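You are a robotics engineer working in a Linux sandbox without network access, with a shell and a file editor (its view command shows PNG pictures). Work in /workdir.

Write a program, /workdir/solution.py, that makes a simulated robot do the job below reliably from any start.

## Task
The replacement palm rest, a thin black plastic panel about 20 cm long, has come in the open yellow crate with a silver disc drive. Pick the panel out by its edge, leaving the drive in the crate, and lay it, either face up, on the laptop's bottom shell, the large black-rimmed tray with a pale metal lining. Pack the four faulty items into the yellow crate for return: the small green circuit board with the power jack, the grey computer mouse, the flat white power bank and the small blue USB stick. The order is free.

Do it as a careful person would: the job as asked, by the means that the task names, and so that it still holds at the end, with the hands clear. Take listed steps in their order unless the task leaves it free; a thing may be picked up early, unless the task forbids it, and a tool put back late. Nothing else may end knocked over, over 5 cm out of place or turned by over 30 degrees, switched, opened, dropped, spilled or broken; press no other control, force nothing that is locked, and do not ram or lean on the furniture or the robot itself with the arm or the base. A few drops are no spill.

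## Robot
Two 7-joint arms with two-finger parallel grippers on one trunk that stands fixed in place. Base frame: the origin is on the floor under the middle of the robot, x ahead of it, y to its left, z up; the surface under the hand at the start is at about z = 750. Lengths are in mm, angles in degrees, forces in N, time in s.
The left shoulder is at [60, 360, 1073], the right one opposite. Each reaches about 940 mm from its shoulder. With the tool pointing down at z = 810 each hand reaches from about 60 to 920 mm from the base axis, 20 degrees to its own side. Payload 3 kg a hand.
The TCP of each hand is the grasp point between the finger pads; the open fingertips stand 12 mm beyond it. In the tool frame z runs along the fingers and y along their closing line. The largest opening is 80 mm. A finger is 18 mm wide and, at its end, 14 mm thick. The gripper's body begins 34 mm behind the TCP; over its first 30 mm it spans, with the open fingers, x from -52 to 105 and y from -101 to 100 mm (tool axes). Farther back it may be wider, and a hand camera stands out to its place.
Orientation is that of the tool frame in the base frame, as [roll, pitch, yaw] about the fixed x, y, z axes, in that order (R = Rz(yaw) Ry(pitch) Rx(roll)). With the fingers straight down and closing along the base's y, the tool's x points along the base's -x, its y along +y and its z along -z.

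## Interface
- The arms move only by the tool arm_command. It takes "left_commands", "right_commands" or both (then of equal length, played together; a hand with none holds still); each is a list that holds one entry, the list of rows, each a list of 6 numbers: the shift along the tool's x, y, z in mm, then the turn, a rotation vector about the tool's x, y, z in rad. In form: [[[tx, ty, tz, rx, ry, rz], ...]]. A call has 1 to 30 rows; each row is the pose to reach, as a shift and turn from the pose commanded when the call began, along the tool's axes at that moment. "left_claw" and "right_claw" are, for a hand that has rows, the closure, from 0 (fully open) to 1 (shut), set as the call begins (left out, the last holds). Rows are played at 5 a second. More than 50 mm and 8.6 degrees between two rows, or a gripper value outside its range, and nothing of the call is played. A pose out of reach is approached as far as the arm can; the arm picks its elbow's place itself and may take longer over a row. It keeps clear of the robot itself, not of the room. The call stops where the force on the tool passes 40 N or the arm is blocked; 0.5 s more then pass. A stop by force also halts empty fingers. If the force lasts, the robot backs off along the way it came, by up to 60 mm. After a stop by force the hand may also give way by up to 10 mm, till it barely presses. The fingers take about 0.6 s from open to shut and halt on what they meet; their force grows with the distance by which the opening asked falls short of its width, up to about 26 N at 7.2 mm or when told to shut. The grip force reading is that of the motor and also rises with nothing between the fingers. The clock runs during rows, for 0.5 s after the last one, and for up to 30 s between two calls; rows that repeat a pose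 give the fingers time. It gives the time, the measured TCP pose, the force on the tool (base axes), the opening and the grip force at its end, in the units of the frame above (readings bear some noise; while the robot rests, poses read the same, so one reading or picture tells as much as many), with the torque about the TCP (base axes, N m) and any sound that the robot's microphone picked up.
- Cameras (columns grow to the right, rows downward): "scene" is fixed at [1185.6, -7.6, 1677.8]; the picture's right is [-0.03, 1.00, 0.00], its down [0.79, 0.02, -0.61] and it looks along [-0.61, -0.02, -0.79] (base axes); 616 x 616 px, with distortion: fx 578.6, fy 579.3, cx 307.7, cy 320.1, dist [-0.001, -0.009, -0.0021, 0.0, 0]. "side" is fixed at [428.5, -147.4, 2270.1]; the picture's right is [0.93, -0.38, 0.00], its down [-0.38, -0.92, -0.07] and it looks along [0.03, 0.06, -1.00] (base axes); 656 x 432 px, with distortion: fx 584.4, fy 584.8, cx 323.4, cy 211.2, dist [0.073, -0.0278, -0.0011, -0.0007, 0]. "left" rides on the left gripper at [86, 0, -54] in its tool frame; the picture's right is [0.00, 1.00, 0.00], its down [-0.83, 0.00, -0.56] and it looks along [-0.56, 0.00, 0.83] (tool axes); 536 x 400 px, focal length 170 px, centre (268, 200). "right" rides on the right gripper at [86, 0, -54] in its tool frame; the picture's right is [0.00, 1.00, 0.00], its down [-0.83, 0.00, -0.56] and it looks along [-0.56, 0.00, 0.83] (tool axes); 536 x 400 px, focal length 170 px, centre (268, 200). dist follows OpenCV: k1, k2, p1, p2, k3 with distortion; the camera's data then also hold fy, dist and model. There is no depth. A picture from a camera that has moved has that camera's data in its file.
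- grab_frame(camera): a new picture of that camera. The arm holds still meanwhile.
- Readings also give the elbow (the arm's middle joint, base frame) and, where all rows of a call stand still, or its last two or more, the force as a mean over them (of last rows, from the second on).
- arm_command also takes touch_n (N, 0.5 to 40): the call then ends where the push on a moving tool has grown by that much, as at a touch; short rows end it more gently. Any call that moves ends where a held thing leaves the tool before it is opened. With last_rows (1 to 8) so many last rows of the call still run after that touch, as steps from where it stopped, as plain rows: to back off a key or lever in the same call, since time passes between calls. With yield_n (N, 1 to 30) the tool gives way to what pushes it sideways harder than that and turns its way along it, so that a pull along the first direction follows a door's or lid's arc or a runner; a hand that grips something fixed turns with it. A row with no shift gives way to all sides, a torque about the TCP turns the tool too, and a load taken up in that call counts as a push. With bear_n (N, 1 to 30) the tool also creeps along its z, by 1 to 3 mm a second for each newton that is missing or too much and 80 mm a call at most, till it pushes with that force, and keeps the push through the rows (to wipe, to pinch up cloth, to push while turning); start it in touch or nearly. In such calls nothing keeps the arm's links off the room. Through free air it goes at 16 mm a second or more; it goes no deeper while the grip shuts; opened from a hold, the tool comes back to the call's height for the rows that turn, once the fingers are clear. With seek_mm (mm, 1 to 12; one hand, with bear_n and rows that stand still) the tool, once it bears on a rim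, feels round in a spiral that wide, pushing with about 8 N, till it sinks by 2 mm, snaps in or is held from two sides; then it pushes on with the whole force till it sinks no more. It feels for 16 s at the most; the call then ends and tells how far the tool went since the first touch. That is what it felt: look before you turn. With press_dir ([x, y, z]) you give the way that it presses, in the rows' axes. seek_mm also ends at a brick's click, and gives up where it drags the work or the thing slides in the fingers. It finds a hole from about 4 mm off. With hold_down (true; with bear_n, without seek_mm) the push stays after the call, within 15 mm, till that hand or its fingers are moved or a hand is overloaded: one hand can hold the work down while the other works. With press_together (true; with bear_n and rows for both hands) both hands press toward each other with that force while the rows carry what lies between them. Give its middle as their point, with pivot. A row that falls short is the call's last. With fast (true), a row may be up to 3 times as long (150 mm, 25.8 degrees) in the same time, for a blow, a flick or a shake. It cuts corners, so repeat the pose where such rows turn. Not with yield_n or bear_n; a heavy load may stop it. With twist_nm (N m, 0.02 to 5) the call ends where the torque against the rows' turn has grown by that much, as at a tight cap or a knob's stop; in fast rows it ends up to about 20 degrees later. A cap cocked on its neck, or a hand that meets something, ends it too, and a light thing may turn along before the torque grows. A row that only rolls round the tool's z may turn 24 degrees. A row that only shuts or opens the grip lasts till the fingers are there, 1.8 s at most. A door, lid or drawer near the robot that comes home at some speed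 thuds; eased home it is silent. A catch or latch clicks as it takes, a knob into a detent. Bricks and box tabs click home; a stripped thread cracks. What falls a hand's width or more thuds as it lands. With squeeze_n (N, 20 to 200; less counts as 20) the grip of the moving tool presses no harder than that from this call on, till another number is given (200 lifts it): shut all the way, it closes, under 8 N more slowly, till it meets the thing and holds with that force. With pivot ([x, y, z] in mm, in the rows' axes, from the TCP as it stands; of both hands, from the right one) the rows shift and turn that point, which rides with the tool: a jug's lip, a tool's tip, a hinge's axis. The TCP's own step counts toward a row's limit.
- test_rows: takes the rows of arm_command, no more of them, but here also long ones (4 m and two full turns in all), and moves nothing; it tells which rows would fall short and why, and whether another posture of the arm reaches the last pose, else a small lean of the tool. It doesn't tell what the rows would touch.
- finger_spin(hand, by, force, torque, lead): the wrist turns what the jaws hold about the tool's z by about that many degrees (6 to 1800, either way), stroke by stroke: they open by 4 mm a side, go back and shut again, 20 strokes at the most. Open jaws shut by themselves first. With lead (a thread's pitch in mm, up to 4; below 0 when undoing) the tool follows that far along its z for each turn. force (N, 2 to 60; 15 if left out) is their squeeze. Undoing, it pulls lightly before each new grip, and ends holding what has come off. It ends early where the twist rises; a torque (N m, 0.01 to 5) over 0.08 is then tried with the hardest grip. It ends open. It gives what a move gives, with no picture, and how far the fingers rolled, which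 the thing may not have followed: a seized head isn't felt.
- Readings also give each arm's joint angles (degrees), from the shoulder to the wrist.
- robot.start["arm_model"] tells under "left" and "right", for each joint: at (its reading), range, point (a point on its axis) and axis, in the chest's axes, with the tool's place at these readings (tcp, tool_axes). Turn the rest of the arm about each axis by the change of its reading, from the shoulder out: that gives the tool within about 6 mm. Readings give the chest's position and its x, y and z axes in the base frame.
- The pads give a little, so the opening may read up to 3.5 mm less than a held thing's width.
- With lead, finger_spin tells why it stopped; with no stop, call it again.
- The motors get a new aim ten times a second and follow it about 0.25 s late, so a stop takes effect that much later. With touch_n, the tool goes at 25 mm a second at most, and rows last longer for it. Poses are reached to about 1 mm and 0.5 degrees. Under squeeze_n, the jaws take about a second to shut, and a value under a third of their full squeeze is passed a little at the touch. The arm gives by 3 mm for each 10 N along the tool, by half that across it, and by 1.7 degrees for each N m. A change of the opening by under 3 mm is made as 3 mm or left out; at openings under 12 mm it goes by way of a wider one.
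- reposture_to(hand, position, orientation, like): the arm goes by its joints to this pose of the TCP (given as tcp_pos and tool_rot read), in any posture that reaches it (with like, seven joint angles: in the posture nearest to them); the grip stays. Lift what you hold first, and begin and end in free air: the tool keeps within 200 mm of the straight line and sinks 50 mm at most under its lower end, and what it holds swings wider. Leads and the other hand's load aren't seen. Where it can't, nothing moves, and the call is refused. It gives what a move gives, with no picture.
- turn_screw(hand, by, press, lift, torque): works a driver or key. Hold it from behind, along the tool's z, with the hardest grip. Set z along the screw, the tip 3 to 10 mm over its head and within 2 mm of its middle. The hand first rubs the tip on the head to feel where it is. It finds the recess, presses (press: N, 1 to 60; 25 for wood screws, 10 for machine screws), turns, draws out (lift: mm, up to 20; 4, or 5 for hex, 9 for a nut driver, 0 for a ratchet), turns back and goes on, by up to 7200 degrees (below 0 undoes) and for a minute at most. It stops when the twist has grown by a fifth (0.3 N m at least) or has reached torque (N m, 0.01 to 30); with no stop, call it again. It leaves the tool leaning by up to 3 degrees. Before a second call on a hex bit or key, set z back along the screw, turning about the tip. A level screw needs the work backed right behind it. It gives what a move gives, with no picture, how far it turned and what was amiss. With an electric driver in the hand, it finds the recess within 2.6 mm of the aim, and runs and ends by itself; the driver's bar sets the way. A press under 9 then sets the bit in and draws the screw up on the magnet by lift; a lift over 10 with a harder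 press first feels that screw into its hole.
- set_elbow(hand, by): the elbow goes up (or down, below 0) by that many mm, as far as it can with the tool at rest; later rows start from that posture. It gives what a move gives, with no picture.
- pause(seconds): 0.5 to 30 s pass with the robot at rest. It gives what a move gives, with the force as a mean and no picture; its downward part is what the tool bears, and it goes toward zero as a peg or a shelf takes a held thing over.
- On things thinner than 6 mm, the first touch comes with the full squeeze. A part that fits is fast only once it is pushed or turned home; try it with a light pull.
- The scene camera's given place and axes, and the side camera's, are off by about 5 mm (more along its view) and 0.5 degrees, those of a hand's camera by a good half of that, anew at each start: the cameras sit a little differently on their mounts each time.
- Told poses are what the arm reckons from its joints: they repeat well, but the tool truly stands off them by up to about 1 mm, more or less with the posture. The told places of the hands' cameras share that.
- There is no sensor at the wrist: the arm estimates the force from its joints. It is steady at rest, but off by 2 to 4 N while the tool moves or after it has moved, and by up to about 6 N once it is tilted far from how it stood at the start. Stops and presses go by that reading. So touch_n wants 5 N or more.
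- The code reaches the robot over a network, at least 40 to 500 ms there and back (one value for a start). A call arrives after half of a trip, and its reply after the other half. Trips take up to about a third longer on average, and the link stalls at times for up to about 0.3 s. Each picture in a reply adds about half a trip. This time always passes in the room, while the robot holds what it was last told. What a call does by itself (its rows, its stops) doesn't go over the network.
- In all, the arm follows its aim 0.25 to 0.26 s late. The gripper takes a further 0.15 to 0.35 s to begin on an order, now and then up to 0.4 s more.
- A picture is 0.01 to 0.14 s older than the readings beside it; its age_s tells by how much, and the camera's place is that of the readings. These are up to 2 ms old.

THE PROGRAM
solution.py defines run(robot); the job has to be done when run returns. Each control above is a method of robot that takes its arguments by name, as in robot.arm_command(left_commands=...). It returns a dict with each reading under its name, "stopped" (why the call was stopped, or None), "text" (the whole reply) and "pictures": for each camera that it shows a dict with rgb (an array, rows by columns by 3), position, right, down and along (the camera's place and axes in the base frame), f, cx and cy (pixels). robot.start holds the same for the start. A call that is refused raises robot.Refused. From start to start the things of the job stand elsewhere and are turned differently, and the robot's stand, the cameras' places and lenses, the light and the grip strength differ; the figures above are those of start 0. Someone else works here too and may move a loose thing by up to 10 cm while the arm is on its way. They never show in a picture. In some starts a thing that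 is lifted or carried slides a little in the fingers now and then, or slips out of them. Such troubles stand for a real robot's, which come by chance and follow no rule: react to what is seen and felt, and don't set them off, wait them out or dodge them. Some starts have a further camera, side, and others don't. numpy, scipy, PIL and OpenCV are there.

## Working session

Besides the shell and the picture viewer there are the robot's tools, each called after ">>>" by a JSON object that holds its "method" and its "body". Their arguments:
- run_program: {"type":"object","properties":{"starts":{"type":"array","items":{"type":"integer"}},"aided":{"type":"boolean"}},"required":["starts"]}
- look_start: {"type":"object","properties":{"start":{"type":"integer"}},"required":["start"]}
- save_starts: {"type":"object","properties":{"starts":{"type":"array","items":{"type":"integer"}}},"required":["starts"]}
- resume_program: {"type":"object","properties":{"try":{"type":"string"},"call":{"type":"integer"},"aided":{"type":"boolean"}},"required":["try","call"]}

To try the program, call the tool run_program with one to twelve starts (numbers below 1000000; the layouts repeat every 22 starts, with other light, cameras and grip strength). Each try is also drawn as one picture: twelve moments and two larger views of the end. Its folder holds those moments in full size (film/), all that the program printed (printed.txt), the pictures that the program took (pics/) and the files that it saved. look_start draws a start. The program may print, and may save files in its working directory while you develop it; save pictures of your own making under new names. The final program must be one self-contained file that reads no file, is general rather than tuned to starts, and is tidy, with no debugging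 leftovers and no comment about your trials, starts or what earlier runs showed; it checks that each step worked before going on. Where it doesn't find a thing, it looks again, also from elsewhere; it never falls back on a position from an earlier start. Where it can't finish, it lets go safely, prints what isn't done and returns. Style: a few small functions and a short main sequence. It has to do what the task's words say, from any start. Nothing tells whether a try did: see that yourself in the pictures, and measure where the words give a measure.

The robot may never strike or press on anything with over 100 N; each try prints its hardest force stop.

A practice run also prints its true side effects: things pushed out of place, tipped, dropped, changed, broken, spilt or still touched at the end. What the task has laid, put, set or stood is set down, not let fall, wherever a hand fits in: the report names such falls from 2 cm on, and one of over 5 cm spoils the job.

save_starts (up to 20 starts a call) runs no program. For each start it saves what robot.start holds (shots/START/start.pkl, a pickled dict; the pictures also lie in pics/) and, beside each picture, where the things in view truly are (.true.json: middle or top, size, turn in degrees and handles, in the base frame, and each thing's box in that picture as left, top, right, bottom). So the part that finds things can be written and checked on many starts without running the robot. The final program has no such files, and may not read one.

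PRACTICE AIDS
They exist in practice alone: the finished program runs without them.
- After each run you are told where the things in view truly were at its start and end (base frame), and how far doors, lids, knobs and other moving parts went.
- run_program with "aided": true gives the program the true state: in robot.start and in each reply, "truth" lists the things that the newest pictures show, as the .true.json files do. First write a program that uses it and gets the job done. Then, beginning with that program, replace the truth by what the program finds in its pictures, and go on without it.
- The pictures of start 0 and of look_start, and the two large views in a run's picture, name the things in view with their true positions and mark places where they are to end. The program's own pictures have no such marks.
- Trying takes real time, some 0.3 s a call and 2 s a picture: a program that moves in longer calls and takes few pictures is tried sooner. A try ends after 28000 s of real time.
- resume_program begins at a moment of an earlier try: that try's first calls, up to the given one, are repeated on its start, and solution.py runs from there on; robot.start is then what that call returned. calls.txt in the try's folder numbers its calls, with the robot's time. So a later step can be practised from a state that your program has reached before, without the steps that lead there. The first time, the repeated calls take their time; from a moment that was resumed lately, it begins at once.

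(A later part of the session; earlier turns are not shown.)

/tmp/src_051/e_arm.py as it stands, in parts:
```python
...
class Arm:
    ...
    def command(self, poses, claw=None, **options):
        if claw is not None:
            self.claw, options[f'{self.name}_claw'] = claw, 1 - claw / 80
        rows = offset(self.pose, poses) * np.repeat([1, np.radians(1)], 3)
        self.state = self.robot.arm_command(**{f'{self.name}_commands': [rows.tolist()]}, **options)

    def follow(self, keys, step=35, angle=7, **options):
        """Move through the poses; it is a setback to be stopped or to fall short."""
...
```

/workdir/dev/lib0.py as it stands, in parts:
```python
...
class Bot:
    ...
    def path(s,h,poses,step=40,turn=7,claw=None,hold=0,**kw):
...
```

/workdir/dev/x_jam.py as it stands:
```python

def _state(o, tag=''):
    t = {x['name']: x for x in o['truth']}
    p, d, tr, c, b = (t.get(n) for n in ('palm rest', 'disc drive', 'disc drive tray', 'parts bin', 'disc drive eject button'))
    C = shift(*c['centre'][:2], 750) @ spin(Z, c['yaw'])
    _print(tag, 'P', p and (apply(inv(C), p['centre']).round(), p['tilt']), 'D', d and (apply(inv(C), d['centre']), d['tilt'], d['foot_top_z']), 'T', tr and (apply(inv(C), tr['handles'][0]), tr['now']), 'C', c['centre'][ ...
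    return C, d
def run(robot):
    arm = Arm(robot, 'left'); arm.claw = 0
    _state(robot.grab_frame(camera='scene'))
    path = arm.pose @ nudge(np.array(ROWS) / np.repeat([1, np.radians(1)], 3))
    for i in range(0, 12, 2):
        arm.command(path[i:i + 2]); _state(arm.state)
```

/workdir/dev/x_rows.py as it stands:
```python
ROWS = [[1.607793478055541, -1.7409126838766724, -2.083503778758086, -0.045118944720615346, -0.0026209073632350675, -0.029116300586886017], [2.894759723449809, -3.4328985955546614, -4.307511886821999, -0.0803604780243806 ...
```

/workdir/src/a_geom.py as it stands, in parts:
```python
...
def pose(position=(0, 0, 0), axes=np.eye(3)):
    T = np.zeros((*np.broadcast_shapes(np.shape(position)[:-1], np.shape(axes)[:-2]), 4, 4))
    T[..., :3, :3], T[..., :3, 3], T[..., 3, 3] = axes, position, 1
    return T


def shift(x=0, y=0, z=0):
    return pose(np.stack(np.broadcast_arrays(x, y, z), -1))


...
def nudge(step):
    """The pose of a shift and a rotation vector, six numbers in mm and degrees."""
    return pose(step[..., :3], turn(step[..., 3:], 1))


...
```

>>> {"method": "resume_program", "body": {"try": "061_start46", "call": 43, "aided": true}}

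```text
start 46: the program ran to its end; ended at 115 s after 7 calls; force stops 0; side effects: palm rest is still touched; picture: runs/062_start46/film.png
truly, at the start (base frame, mm): palm rest middle [360.0, -50.0, 881.0], turned 180.0 degrees; laptop bottom shell middle [731.0, -17.0, 775.0], turned 90.0 degrees; power bank middle [434.0, 476.0, 757.0], turned 99.0 degrees; parts bin middle [394.0, -112.0, 812.0], turned 118.0 degrees; power jack board middle [326.0, 148.0, 757.0], turned -44.0 degrees; computer mouse middle [465.0, -319.0, 769.0], turned 131.0 degrees; usb stick middle [514.0, 115.0, 754.0], turned -148.0 degrees; disc drive tray middle [352.0, -69.0, 889.0], slid to 0.0 (shut 0.0, open 95.0); disc drive middle [356.0, -58.0, 890.0], turned -173.0 degrees; tweezers leg middle [552.0, 253.0, 754.0], turned to -0.0 degrees (shut 0.0, open 6.0); tweezers middle [558.0, 256.0, 754.0], turned 90.0 degrees; steel parts dish middle [630.0, 300.0, 759.0], turned 86.0 degrees; small plastic cup middle [600.0, 480.0, 772.0], turned 90.0 degrees; modem card middle [778.0, 265.0, 754.0], turned 78.0 degrees; laptop speaker middle [783.0, 224.0, 756.0], turned 105.0 degrees; foam swab middle [618.0, 534.0, 753.0], turned 1.0 degrees
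truly, at the end (base frame, mm): palm rest middle [369.0, -68.0, 882.0], turned -152.0 degrees; laptop bottom shell middle [731.0, -17.0, 775.0], turned 90.0 degrees; power bank middle [434.0, 476.0, 757.0], turned 99.0 degrees; parts bin middle [396.0, -117.0, 812.0], turned 118.0 degrees; power jack board middle [326.0, 148.0, 757.0], turned -44.0 degrees; computer mouse middle [465.0, -319.0, 769.0], turned 131.0 degrees; usb stick middle [514.0, 115.0, 754.0], turned -148.0 degrees; disc drive middle [405.0, -125.0, 798.0], turned -152.0 degrees; disc drive tray middle [404.0, -134.0, 790.0], slid to 0.0 (shut 0.0, open 95.0); tweezers middle [558.0, 256.0, 754.0], turned 90.0 degrees; tweezers leg middle [552.0, 253.0, 754.0], turned to -0.0 degrees (shut 0.0, open 6.0); laptop display middle [746.0, -31.0, 758.0], turned 90.0 degrees
truly, parts that move: disc drive tray slides from 0 (shut) to 95 (open) mm: 0 at the start, 0 to 0 on the way, 0 at the end; tweezers leg turns from 0 (shut) to 6 (open) degrees: -0 at the start, -0 to -0 on the way, -0 at the end; bit case lid turns from 0 (shut) to 180 (open) degrees: 180 at the start, 180 to 180 on the way, 180 at the end; bench socket switch turns from -14 (shut) to 14 (open) degrees: -14 at the start, -14 to -14 on the way, -14 at the end
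 P (array([14., -1., 98.]), 56) D (array([-24.7,  -3.9,  62. ]), 54, [757.0, 866.0]) T (array([-64.5,  -4.2,   9. ]), 0.0) C [396.0, -117.0] None
 P (array([ 22.,  -1., 100.]), 62) D (array([-22.5,  -3.9,  60. ]), 51, [757.0, 863.0]) T (array([-64.5,  -4.2,   9. ]), 0.0) C [396.0, -117.0] [2.1, 0.2, -3.6]
 P (array([ 28.,  -1., 102.]), 66) D (array([-20.2,  -4. ,  59. ]), 49, [757.0, 861.0]) T (array([-64.5,  -4.2,  10. ]), 0.0) C [396.0, -117.0] [-1.3, 0.9, -5.0]
 P (array([ 34.,   0., 104.]), 70) D (array([-18.,  -4.,  57.]), 46, [757.0, 857.0]) T (array([-65.4,  -3.7,  10. ]), 0.0) C [396.0, -117.0] [1.2, 0.9, -3.5]
 P (array([ 45.,  -1., 106.]), 75) D (array([-14.4,  -3.7,  53. ]), 41, [756.0, 849.0]) T (array([-65.4,  -3.7,  10. ]), 0.0) C [396.0, -117.0] [3.4, -0.1, -3.5]
 P (array([ 57.,  -1., 108.]), 81) D (array([-8.6, -3.4, 44. ]), 31, [756.0, 832.0]) T (array([-65.4,  -3.7,  11. ]), 0.0) C [396.0, -117.0] [0.4, 1.0, -3.8]
 P (array([ 56.,   1., 132.]), 80) D (array([-11.3,  -4.2,  48. ]), 35, [756.0, 839.0]) T (array([-65.4,  -3.7,  11. ]), 0.0) C [396.0, -117.0] [-1.5, -0.1, -3.2]
```

```bash
cd /workdir; python3 - <<'E'
s=open('dev/x_jam.py').read()
s=s[:s.index("    _state(robot.grab_frame")]+"""    robot.arm_command(left_commands=[ROWS])
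    _state(robot.grab_frame(camera='scene'))
    robot.pause(seconds=10)
    _state(robot.grab_frame(camera='scene'))
"""
open('dev/x_jam2.py','w').write(s)
E
./mk src/*.py dev/hook.py dev/x_jam2.py dev/x_rows.py
```

```text
(no output)
```

>>> {"method": "resume_program", "body": {"try": "061_start46", "call": 44, "aided": true}}

```text
start 46: the program ran to its end; ended at 128 s after 4 calls; force stops 0; side effects: disc drive tipped; palm rest is still touched; picture: runs/063_start46/film.png
truly, at the start (base frame, mm): palm rest middle [360.0, -50.0, 881.0], turned 180.0 degrees; laptop bottom shell middle [731.0, -17.0, 775.0], turned 90.0 degrees; power bank middle [434.0, 476.0, 757.0], turned 99.0 degrees; parts bin middle [394.0, -112.0, 812.0], turned 118.0 degrees; power jack board middle [326.0, 148.0, 757.0], turned -44.0 degrees; computer mouse middle [465.0, -319.0, 769.0], turned 131.0 degrees; usb stick middle [514.0, 115.0, 754.0], turned -148.0 degrees; disc drive tray middle [352.0, -69.0, 889.0], slid to 0.0 (shut 0.0, open 95.0); disc drive middle [356.0, -58.0, 890.0], turned -173.0 degrees; tweezers leg middle [552.0, 253.0, 754.0], turned to -0.0 degrees (shut 0.0, open 6.0); tweezers middle [558.0, 256.0, 754.0], turned 90.0 degrees; steel parts dish middle [630.0, 300.0, 759.0], turned 86.0 degrees; small plastic cup middle [600.0, 480.0, 772.0], turned 90.0 degrees; modem card middle [778.0, 265.0, 754.0], turned 78.0 degrees; laptop speaker middle [783.0, 224.0, 756.0], turned 105.0 degrees; foam swab middle [618.0, 534.0, 753.0], turned 1.0 degrees
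truly, at the end (base frame, mm): palm rest middle [384.0, -94.0, 1157.0], turned -152.0 degrees; laptop bottom shell middle [731.0, -17.0, 775.0], turned 90.0 degrees; power bank middle [434.0, 476.0, 757.0], turned 99.0 degrees; parts bin middle [396.0, -117.0, 812.0], turned 118.0 degrees; power jack board middle [326.0, 148.0, 757.0], turned -44.0 degrees; computer mouse middle [465.0, -319.0, 769.0], turned 131.0 degrees; usb stick middle [514.0, 115.0, 754.0], turned -148.0 degrees; disc drive middle [411.0, -136.0, 811.0], turned -152.0 degrees; disc drive tray middle [409.0, -143.0, 802.0], slid to 0.0 (shut 0.0, open 95.0)
truly, parts that move: disc drive tray slides from 0 (shut) to 95 (open) mm: 0 at the start, 0 to 0 on the way, 0 at the end; tweezers leg turns from 0 (shut) to 6 (open) degrees: -0 at the start, -0 to -0 on the way, -0 at the end
 P (array([ 26.,  -0., 407.]), 106) D (array([-23.8,  -4.3,  61. ]), 53, [757.0, 866.0]) T (array([-64.5,  -4.2,   9. ]), 0.0) C [396.0, -117.0] None
 P (array([ 26.,  -0., 407.]), 105) D (array([-23.8,  -4.3,  61. ]), 53, [757.0, 866.0]) T (array([-64.5,  -4.2,   9. ]), 0.0) C [396.0, -117.0] None
```

```bash
cd /workdir; python3 - <<'E'
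s=open('dev/x_jam.py').read()
s=s[:s.index("    _state(robot.grab_frame")]+"""    C, d = _state(robot.grab_frame(camera='scene'))
    over = pose(-40 * C[:3, 0]) @ arm.pose
    arm.follow([over])
    for z in (25, 32, 36, 40, 44, 48, 52, 56, 62):
        arm.command(np.array([shift(z=-z) @ over] * 3)); C, d = _state(arm.state, z)
        if d['tilt'] < 20: break
"""
open('dev/x_jam3.py','w').write(s)
E
./mk src/*.py dev/hook.py dev/x_jam3.py
```

```text
(no output)
```

>>> {"method": "resume_program", "body": {"try": "061_start46", "call": 44, "aided": true}}

```text
start 46: the program ran to its end; ended at 117 s after 5 calls; force stops 0; side effects: palm rest is still touched; picture: runs/064_start46/film.png
truly, at the start (base frame, mm): palm rest middle [360.0, -50.0, 881.0], turned 180.0 degrees; laptop bottom shell middle [731.0, -17.0, 775.0], turned 90.0 degrees; power bank middle [434.0, 476.0, 757.0], turned 99.0 degrees; parts bin middle [394.0, -112.0, 812.0], turned 118.0 degrees; power jack board middle [326.0, 148.0, 757.0], turned -44.0 degrees; computer mouse middle [465.0, -319.0, 769.0], turned 131.0 degrees; usb stick middle [514.0, 115.0, 754.0], turned -148.0 degrees; disc drive tray middle [352.0, -69.0, 889.0], slid to 0.0 (shut 0.0, open 95.0); disc drive middle [356.0, -58.0, 890.0], turned -173.0 degrees; tweezers leg middle [552.0, 253.0, 754.0], turned to -0.0 degrees (shut 0.0, open 6.0); tweezers middle [558.0, 256.0, 754.0], turned 90.0 degrees; steel parts dish middle [630.0, 300.0, 759.0], turned 86.0 degrees; small plastic cup middle [600.0, 480.0, 772.0], turned 90.0 degrees; modem card middle [778.0, 265.0, 754.0], turned 78.0 degrees; laptop speaker middle [783.0, 224.0, 756.0], turned 105.0 degrees; foam swab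 middle [618.0, 534.0, 753.0], turned 1.0 degrees
truly, at the end (base frame, mm): palm rest middle [389.0, -103.0, 965.0], turned -152.0 degrees; laptop bottom shell middle [731.0, -17.0, 775.0], turned 90.0 degrees; power bank middle [434.0, 476.0, 757.0], turned 99.0 degrees; parts bin middle [396.0, -117.0, 812.0], turned 118.0 degrees; power jack board middle [326.0, 148.0, 757.0], turned -44.0 degrees; computer mouse middle [465.0, -319.0, 769.0], turned 131.0 degrees; usb stick middle [514.0, 115.0, 754.0], turned -148.0 degrees; disc drive middle [397.0, -110.0, 760.0], turned -152.0 degrees; disc drive tray middle [397.0, -121.0, 759.0], slid to 0.0 (shut 0.0, open 95.0); laptop display middle [746.0, -31.0, 758.0], turned 90.0 degrees
truly, parts that move: disc drive tray slides from 0 (shut) to 95 (open) mm: 0 at the start, 0 to 0 on the way, 0 at the end; tweezers leg turns from 0 (shut) to 6 (open) degrees: -0 at the start, -0 to -0 on the way, -0 at the end
 P (array([ 54.,  -0., 251.]), 81) D (array([-23.8,  -4.3,  61. ]), 53, [757.0, 866.0]) T (array([-64.5,  -4.2,   9. ]), 0.0) C [396.0, -117.0] None
25 P (array([ 16.,  -0., 226.]), 81) D (array([-23.8,  -4.3,  61. ]), 53, [757.0, 866.0]) T (array([-64.5,  -4.2,   9. ]), 0.0) C [396.0, -117.0] [-1.0, -1.2, -0.9]
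32 P (array([ 15.,   0., 219.]), 81) D (array([-23.8,  -4.3,  61. ]), 53, [757.0, 866.0]) T (array([-64.5,  -4.2,   9. ]), 0.0) C [396.0, -117.0] [-1.5, -1.8, -1.6]
36 P (array([ 16.,  -0., 215.]), 81) D (array([ 5.7, -4.2, 10. ]), 0, [754.0, 767.0]) T (array([-59.6,  -3.4,  12. ]), 0.0) C [396.0, -117.0] [-0.6, -1.6, -1.8]
```

```bash
cd /workdir; python3 - <<'E'
s=open('dev/x_jam.py').read()
s=s[:s.index("    _state(robot.grab_frame")]+"""    path = arm.pose @ nudge(np.array(ROWS) / np.repeat([1, np.radians(1)], 3))
    robot.arm_command(left_commands=[ROWS[:10]])
    o = robot.grab_frame(camera='scene'); C, d = _state(o)
    if d['tilt'] > 50:
        arm.state = robot.pause(seconds=0.5)
        for k in (3, 6, 9, 12, 15):
            arm.command(np.array([pose(k * C[:3, 0]) @ path[9]] * 3)); C, d = _state(arm.state, k)
            if d['tilt'] < 50: break
"""
open('dev/x_jam2.py','w').write(s)
E
./mk src/*.py dev/hook.py dev/x_jam2.py dev/x_rows.py
```

```text
(no output)
```

>>> {"method": "resume_program", "body": {"try": "061_start46", "call": 43, "aided": true}}

```text
start 46: the program ran to its end; ended at 114 s after 5 calls; force stops 0; side effects: palm rest is still touched; picture: runs/065_start46/film.png
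truly, at the start (base frame, mm): palm rest middle [360.0, -50.0, 881.0], turned 180.0 degrees; laptop bottom shell middle [731.0, -17.0, 775.0], turned 90.0 degrees; power bank middle [434.0, 476.0, 757.0], turned 99.0 degrees; parts bin middle [394.0, -112.0, 812.0], turned 118.0 degrees; power jack board middle [326.0, 148.0, 757.0], turned -44.0 degrees; computer mouse middle [465.0, -319.0, 769.0], turned 131.0 degrees; usb stick middle [514.0, 115.0, 754.0], turned -148.0 degrees; disc drive tray middle [352.0, -69.0, 889.0], slid to 0.0 (shut 0.0, open 95.0); disc drive middle [356.0, -58.0, 890.0], turned -173.0 degrees; tweezers leg middle [552.0, 253.0, 754.0], turned to -0.0 degrees (shut 0.0, open 6.0); tweezers middle [558.0, 256.0, 754.0], turned 90.0 degrees; steel parts dish middle [630.0, 300.0, 759.0], turned 86.0 degrees; small plastic cup middle [600.0, 480.0, 772.0], turned 90.0 degrees; modem card middle [778.0, 265.0, 754.0], turned 78.0 degrees; laptop speaker middle [783.0, 224.0, 756.0], turned 105.0 degrees; foam swab middle [618.0, 534.0, 753.0], turned 1.0 degrees
truly, at the end (base frame, mm): palm rest middle [367.0, -61.0, 858.0], turned -152.0 degrees; laptop bottom shell middle [731.0, -17.0, 775.0], turned 90.0 degrees; power bank middle [434.0, 476.0, 757.0], turned 99.0 degrees; parts bin middle [396.0, -116.0, 812.0], turned 118.0 degrees; power jack board middle [326.0, 148.0, 757.0], turned -44.0 degrees; computer mouse middle [465.0, -319.0, 769.0], turned 131.0 degrees; usb stick middle [514.0, 115.0, 754.0], turned -148.0 degrees; disc drive middle [403.0, -120.0, 789.0], turned -152.0 degrees; disc drive tray middle [402.0, -130.0, 783.0], slid to 0.0 (shut 0.0, open 95.0); tweezers middle [558.0, 256.0, 754.0], turned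 90.0 degrees; tweezers leg middle [552.0, 253.0, 754.0], turned to -0.0 degrees (shut 0.0, open 6.0); laptop display middle [746.0, -31.0, 758.0], turned 90.0 degrees
truly, parts that move: disc drive tray slides from 0 (shut) to 95 (open) mm: 0 at the start, 0 to 0 on the way, 0 at the end; tweezers leg turns from 0 (shut) to 6 (open) degrees: -0 at the start, -0 to -0 on the way, -0 at the end
 P (array([ 57.,  -1., 109.]), 81) D (array([-23.8,  -4.3,  61. ]), 53, [757.0, 866.0]) T (array([-64.5,  -4.2,   9. ]), 0.0) C [396.0, -117.0] None
3 P (array([ 59.,  -1., 108.]), 81) D (array([-23.8,  -4.3,  61. ]), 53, [757.0, 866.0]) T (array([-64.5,  -4.2,   9. ]), 0.0) C [396.0, -117.0] [1.3, -0.2, -3.0]
6 P (array([ 62.,  -0., 108.]), 81) D (array([-6.8, -4.3, 39. ]), 27, [755.0, 823.0]) T (array([-66.8,  -4.1,  11. ]), 0.0) C [396.0, -116.0] [1.1, -1.0, -2.9]
```

```bash
cd /workdir; ls; wc -l src/*.py; cat src/f_panel.py
```

```text
__pycache__
dev
mk
pics
runs
shots
solution.py
src
start0
v
  120 src/a_geom.py
   61 src/b_view.py
  205 src/c_find.py
  104 src/d_flat.py
  247 src/e_arm.py
  229 src/f_panel.py
  159 src/g_pack.py
  231 src/h_main.py
 1356 total

# ---------------------------------------------------------------- what is known of the bench

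@dataclass
class Scene:
    """Where things were last seen: the crate, the panel and the drive on that; flat things by their shape;
    and what is in or beside the crate, as solids in its frame."""
    crate: np.ndarray = None
    panel: np.ndarray = None
    drive: np.ndarray = None
    places: dict = field(default_factory=dict)
    packed: dict = field(default_factory=dict)
    beside: list = field(default_factory=list)
    panel_taken: bool = False

    def walls(self):
        return [block(low, high, self.crate) for low, high in CRATE_WALLS + self.beside]

    def solids(self, but=None):
        return [BENCH, *self.walls(), *(shape.solid(T) for shape, T in self.places.items() if shape is not but)]

    def clutter(self):
        """The part of the bench level with the shell, where tools and parts stand about."""
        return [block([T[0, 3] - 165, -1500, TABLE], [1500, 1500, TABLE + 47]) for shape, T in self.places.items() if shape is SHELL]

    def gap(self, points):
        """How far each point is from the crate's walls, as seen from above."""
        return np.min([norm((abs(apply(inv(T), points)) - half)[..., :2].clip(0), axis=-1) for T, half in self.walls()], 0)

    def in_crate(self, points):
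        return np.all(abs(apply(inv(self.crate), points))[..., :2] < [CRATE_X, CRATE_Y], -1)

    def outside(self, points):
        return ~self.in_crate(points)

    def panel_is_laid(self):
        return abs(self.panel[2, 2]) > 0.98 and np.all(abs(offset(self.places[SHELL], self.panel)[:3]) < [62, 35, 60])


# ---------------------------------------------------------------- the panel

# A frame on each edge of the panel, x pointing out and z out of the lipped face; then the same from the plain face.
# Along the first stands a row of clips, which the drive can't slide over.
EDGES = spin(Z, 90.0 * np.arange(4)) @ shift([PANEL_X, PANEL_Y] * 2)
EDGES = np.concatenate([EDGES, EDGES @ shift(z=PANEL_THICK) @ spin(X, 180)])
# The cost of letting the drive slide off over each edge: best sideways, where its eject button meets nothing.
EDGE_COSTS = (3, 12, 0, 9)
# Across the crate, height and tilt of the panel's lower edge, as the drive is eased down the far wall to the floor.
RAMP = np.array([(59, 150, 0), (59, 120, 8), (59, 100, 14), (58, 86, 20), (54, 60, 33), (49, 35, 46), (42, 10, 56), (0, 7, 70), (-40, 7, 80), (-40, 150, 80)])
# Between these tilts the drive begins to slide; they are passed slowly, so that it meets the wall gently.
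SLIDING = (15, 28)
# A pose on the ramp that first shoves the foot of a drive that already stands in the crate to the far wall.
SHOVE = (50, 7, 52)
# The strips between the panel's window and its edges that the fingers can span: direction, middle and width.
STRIPS = np.array([(0, 63, -11, 51), (180, 58, 11, 61), (270, 68, 5, 66)])
PANEL_OPENING, SHELL_FLOOR, CARRY = 32, 22, 1100
SHELL_PARTS = [([-168, -118, 0], [168, 118, SHELL_FLOOR]), *(([x, -118, 0], [x + 6, 118, 35]) for x in (-168, 162)),
               *(([-168, y, 0], [168, y + 6, 35]) for y in (-118, 112))]


def ramp(crate, edge, wall, keys=RAMP, swing=0):
    """The panel's poses on the ramp; with a swing it starts out turned toward one end of the crate, to spare the arm's reach."""
    across, height, tilt = keys.T
    skew = np.interp(tilt, [0, 25], [swing, 0])
    foot = shift(across - 1.5 * abs(skew), -swing * (edge % 2), height + 0.6 * abs(skew)) @ spin(Z, skew) @ spin(Y, tilt)
    return crate @ spin(Z, wall) @ foot @ inv(EDGES[edge])


def way_out(keys, edge):
    """The last of the ramp's poses; over the lipped edge the panel leaves corner last, to pass the drive's eject button."""
    if edge % 4 != 1:
        return [*keys]
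    corner = pose([*PANEL_OUTLINE[2], 0])
    askew = shift(6) @ corner @ spin(Z, -14) @ inv(corner)
    return [*keys[:-1], shift(z=30) @ keys[-2] @ askew, keys[-1] @ askew]


def panel_routes(scene):
    """Ways to take the panel away and leave the drive: each as the panel's key poses and a cost."""
    crate, panel = scene.crate, scene.panel
    edges = inv(crate) @ panel @ EDGES
    upward = np.nonzero(edges[:, 2, 2] > 0)[0]
    if abs(panel[2, 2]) > 0.9:
        if scene.drive is None:
            return [([panel, shift(z=60) @ panel], 0)]
        routes = []
        for edge, wall, swing, lift in itertools.product(upward[upward > 0], (0, 180), (0, -18, 18), (22, 70, 120)):
            keys, lifted = way_out(ramp(crate, edge, wall, swing=swing), edge), shift(z=lift) @ panel
            cost = 0.08 * lift + 0.03 * norm(offset(panel, keys[0])[3:]) + EDGE_COSTS[edge % 4] + 0.4 * abs(swing)
            if clearance(path_through(keys, 20, 6), PANEL, scene.walls()).min() > 2:
                routes.append(([panel, lifted, raised(keys[0], lifted[2, 3]), *keys], cost))
        return routes
    edge = upward[edges[upward, 2, 3].argmin()]
    foot, wall = edges[edge, :3, 3], 180 * (edges[edge, 0, 0] < 0)
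    if scene.in_crate(apply(crate, foot)):
        keys = RAMP[-2:].copy() if scene.drive is None else np.vstack([SHOVE, RAMP[-3:]])
        keys[:, 1] = keys[:, 1].clip(foot[2])
        return [([panel, shift(z=3) @ panel, *way_out(ramp(crate, edge, wall, keys), edge)], 0)]
    slope = -(crate @ edges[edge])[:3, 0]
    return [([panel, pose(10 * unit(slope + Z)) @ panel, pose(160 / slope[2] * slope) @ panel], 0)]


def panel_grips():
    """Pinches all round the panel's edge, as tool poses in its frame, and their costs."""
    edge, along, angle, depth, roll = combinations(range(4), np.arange(-90, 91, 15), np.arange(-60, 61, 10), [11, 20], [-90, 90])
    grips = EDGES[edge.astype(int)] @ shift(-depth, along, PANEL_THICK / 2) @ spin(Z, angle) @ spin(Y, -90) @ spin(Z, roll)
    pads = np.float32(apply(grips, [[-8, 0, -2], [8, 0, -2], [0, 0, 10]])[..., :2])
    inside = np.array([[cv2.pointPolygonTest(np.float32(PANEL_OUTLINE), point, True) for point in pad] for pad in pads]).min(1)
    good = (inside > 3) & (clearance(grips, hand(PANEL_OPENING), PANEL) > 5)
    return grips[good], (0.06 * abs(along) + 0.08 * abs(angle) + 0.5 * (9 - inside).clip(0) + 0.3 * (depth - 11))[good]


def panel_paths(scene, grips):
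    """Tool paths that come down beside the panel, pinch it and take it away, with their costs and the numbers of their grips."""
    near = scene.panel @ grips @ shift(z=-40)
    inward = np.concatenate([raised(near, HIGH)[:, None], blend(raised(near, HIGH), near, 8), blend(near, scene.panel @ grips, 3)], 1)
    load = [] if scene.drive is None else [DRIVE.solid(scene.drive)]
    way_in = clearance(inward, hand(PANEL_OPENING - 4), scene.solids() + load).min(1)
    paths, costs, holds = [], [], []
    for keys, cost in panel_routes(scene):
        outward, room = path_through(keys, 25, 8)[None] @ grips[:, None], way_in.copy()
        for poses in outward.swapaxes(0, 1)[::-1]:
            free = room > 2
            room[free] = np.minimum(room[free], clearance(poses[free], hand(PANEL_THICK), scene.solids()))
        for n in np.nonzero(room > 2)[0]:
            paths.append(np.concatenate([inward[n], outward[n]]))
            costs.append(cost + 1.5 * (10 - min(room[n], 10)))
            holds.append(n)
    return paths, costs, holds


def lay_paths(scene, grip):
    """Tool paths that stand the panel's far edge on the shell, lower its near edge on the open lower finger
    and draw that out, ever steeper; and their costs."""
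    far = (EDGES[:4, :3, 0] @ grip[:3, 2]).argmax()
    face, yaw, aside, tilt, skew = combinations([0, 4], [0, 90, 180, 270], [0, -45, 45], [30, 40], [0, -25, 25])
    depth, held = 2 * (PANEL_X, PANEL_Y)[far % 2], inv(EDGES[far + face.astype(int)]) @ grip
    foot, down = scene.places[SHELL] @ shift(aside, 0, SHELL_FLOOR) @ spin(Z, yaw) @ shift(depth / 2 - 4), -np.sign(held[:, 2, 1])
    standing, tip = foot @ spin(Y, tilt) @ held, shift(0, 40 * down, 12)
    low, out = (foot @ shift(under - depth, held[:, 1, 3].clip(-70, 70), 25) @ spin(Z, skew) @ spin(Y, 90 + pitch) @ spin(Z, -90 * down)
                for under, pitch in ((18, 55), (-22, 78)))
    way_down = np.concatenate([raised(standing, CARRY)[:, None], blend(raised(standing, CARRY), standing, 10)], 1)
    release = np.concatenate([blend(standing @ tip, low, 8), blend(low, out, 4), blend(out, shift(z=70) @ out, 2)], 1) @ inv(tip)[:, None]
    room = np.minimum(clearance(way_down, hand(PANEL_THICK), scene.solids()).min(1), clearance(release, hand(80), scene.solids(but=SHELL)).min(1))
    costs = 0.22 * abs(aside) + 0.3 * (tilt - 30) + 2 * (yaw % 180 > 0) + 0.15 * abs(skew) + (15 - room).clip(0)
    return np.concatenate([way_down, release], 1), np.where(room > 3, costs, np.inf)


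def take_panel(arms, scene):
    """Pinch the panel's edge so that it can be laid down later, and take it away from the crate and the drive; gives the arm and its grip."""
    @functools.cache
    def laying(arm, hold):
        ways = best_ways([arm], *lay_paths(scene, grips[hold]), scene.solids())
        return max(ways[0][0] - 10, 0) if ways else np.inf

    grips, grip_costs = panel_grips()
    paths, costs, holds = panel_paths(scene, grips)
    arm, n = approach(arms, paths, costs + grip_costs[holds], scene.solids(), lambda arm, n: laying(arm, holds[n]))
    path, grip, arm.way_back = paths[n], grips[holds[n]], None
    arm.grip(PANEL_OPENING)
    arm.follow([path[7]])
    if arm.feel(path[8:12:3]):
        raise Setback('something is in the way to the panel')
    if not 5 < arm.grip(0) < 16:
        raise Setback('the fingers missed the panel')
    scene.panel_taken = True
    tilts = np.degrees(np.arccos((path[12:] @ inv(grip))[:, 2, 2].clip(-1, 1)))
    arm.follow(path[12:], 13, np.where((SLIDING[0] < tilts) & (tilts < SLIDING[1]), 0.4, 2.5))
    return arm, grip


def lay_panel(arm, scene, grip):
    paths, costs = lay_paths(scene, grip)
    path = paths[approach([arm], paths, costs, scene.solids())[1]]
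    arm.follow([shift(z=45) @ path[10]])
    arm.feel([shift(z=-4) @ path[10]])
    if arm.width < 5:
        raise Slip('the panel slipped out')
    arm.grip(80)
    arm.follow(path[11:], 8, 3)


def shift_paths(scene):
    """Tool paths that take the lying panel by a strip between its edge and its window and lay it on the shell, near the middle;
    with their costs and the strip's width."""
    shell, face = scene.places[SHELL], np.sign(scene.panel[2, 2])
    strip, roll, pitch, yaw, aside = combinations(range(3), [90, 270], [-15, 0, 12, 22, 32, 42], range(0, 360, 15), [0, -35, 35])
    side, out, along, widths = STRIPS[strip.astype(int)].T
    grips = shift(out, along * face, 7 * abs(np.sin(np.radians(pitch))) - 3) @ spin(Z, roll) @ DOWN @ spin(Y, pitch) @ shift(z=-12)
    starts = scene.panel @ shift(z=PANEL_THICK / 2) @ spin(Z, side) @ spin(X, 90 - 90 * face) @ grips
    ends, near = shell @ shift(aside, 0, SHELL_FLOOR + 2) @ spin(Z, yaw) @ grips, pose(35 * face * scene.panel[:3, 2]) @ starts
    keys = [raised(near, HOVER), near, starts, shift(z=100) @ starts, shift(z=130) @ ends, shift(z=30) @ ends, ends]
    paths = np.concatenate([keys[0][:, None], *(blend(A, B, 6) for A, B in zip(keys, keys[1:]))], 1)
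    room = clearance(paths[:, :-6], hand(80), scene.solids(but=SHELL) + [block(low, high, shell) for low, high in SHELL_PARTS]).min(1)
    costs = 0.3 * widths + 0.15 * abs(pitch) + 0.2 * abs(aside) + 0.6 * abs((yaw + 45) % 90 - 45) + 8 * (yaw % 180 > 0) - 3 * room.clip(None, 6)
    return paths, np.where(room > -5, costs, np.inf), widths


def shift_panel(arms, scene):
    paths, costs, widths = shift_paths(scene)
    arm, n = approach(arms, paths, costs, scene.solids())
    _, near, start, *carry, end = paths[n][::6]
    arm.follow([near])
    arm.feel([start])
    arm.way_back = paths[n][:11:-1]
    if abs(arm.grip(0) - widths[n]) > 8:
        raise Setback('the fingers missed the panel')
    arm.follow(carry, 20, 5)
    arm.feel([end])
    arm.grip(min(arm.width + 16, 80))
    arm.follow([shift(z=40) @ arm.pose, raised(arm.pose, HOVER)], 20)
    arm.grip(80)


def prop_drive(arms, scene):
    """Where the drive leans on the panel outside the crate, push its foot in so far that the crate's wall will hold it up."""
    x, y, _ = apply(inv(scene.crate), scene.drive[:3, 3])
    wall = scene.crate @ shift(np.sign(x) * CRATE_X, y) @ spin(Z, 180 * (x > 0))
    lean = np.array([20, 15, 10])
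    starts, ends = (wall @ shift(-out, 0, 7) @ DOWN @ spin(Y, -lean) @ shift(z=-12) for out in (135, 72))
    tops = raised(starts, HOVER + 50)
    scene.beside = [([np.sign(x) * CRATE_X, y - 75, 0], [np.sign(x) * (CRATE_X + 65), y + 75, CRATE_RIM - 10])]
    arm, n = approach(arms, np.concatenate([tops[:, None], blend(tops, starts, 9), blend(starts, ends, 3)], 1), 3 * (20 - lean), scene.solids())
    arm.grip(0)
    arm.follow([shift(z=25) @ starts[n]])
    arm.feel([starts[n]])
    arm.feel([ends[n]])
    arm.follow([starts[n], tops[n]], 20)
    arm.grip(80)
```

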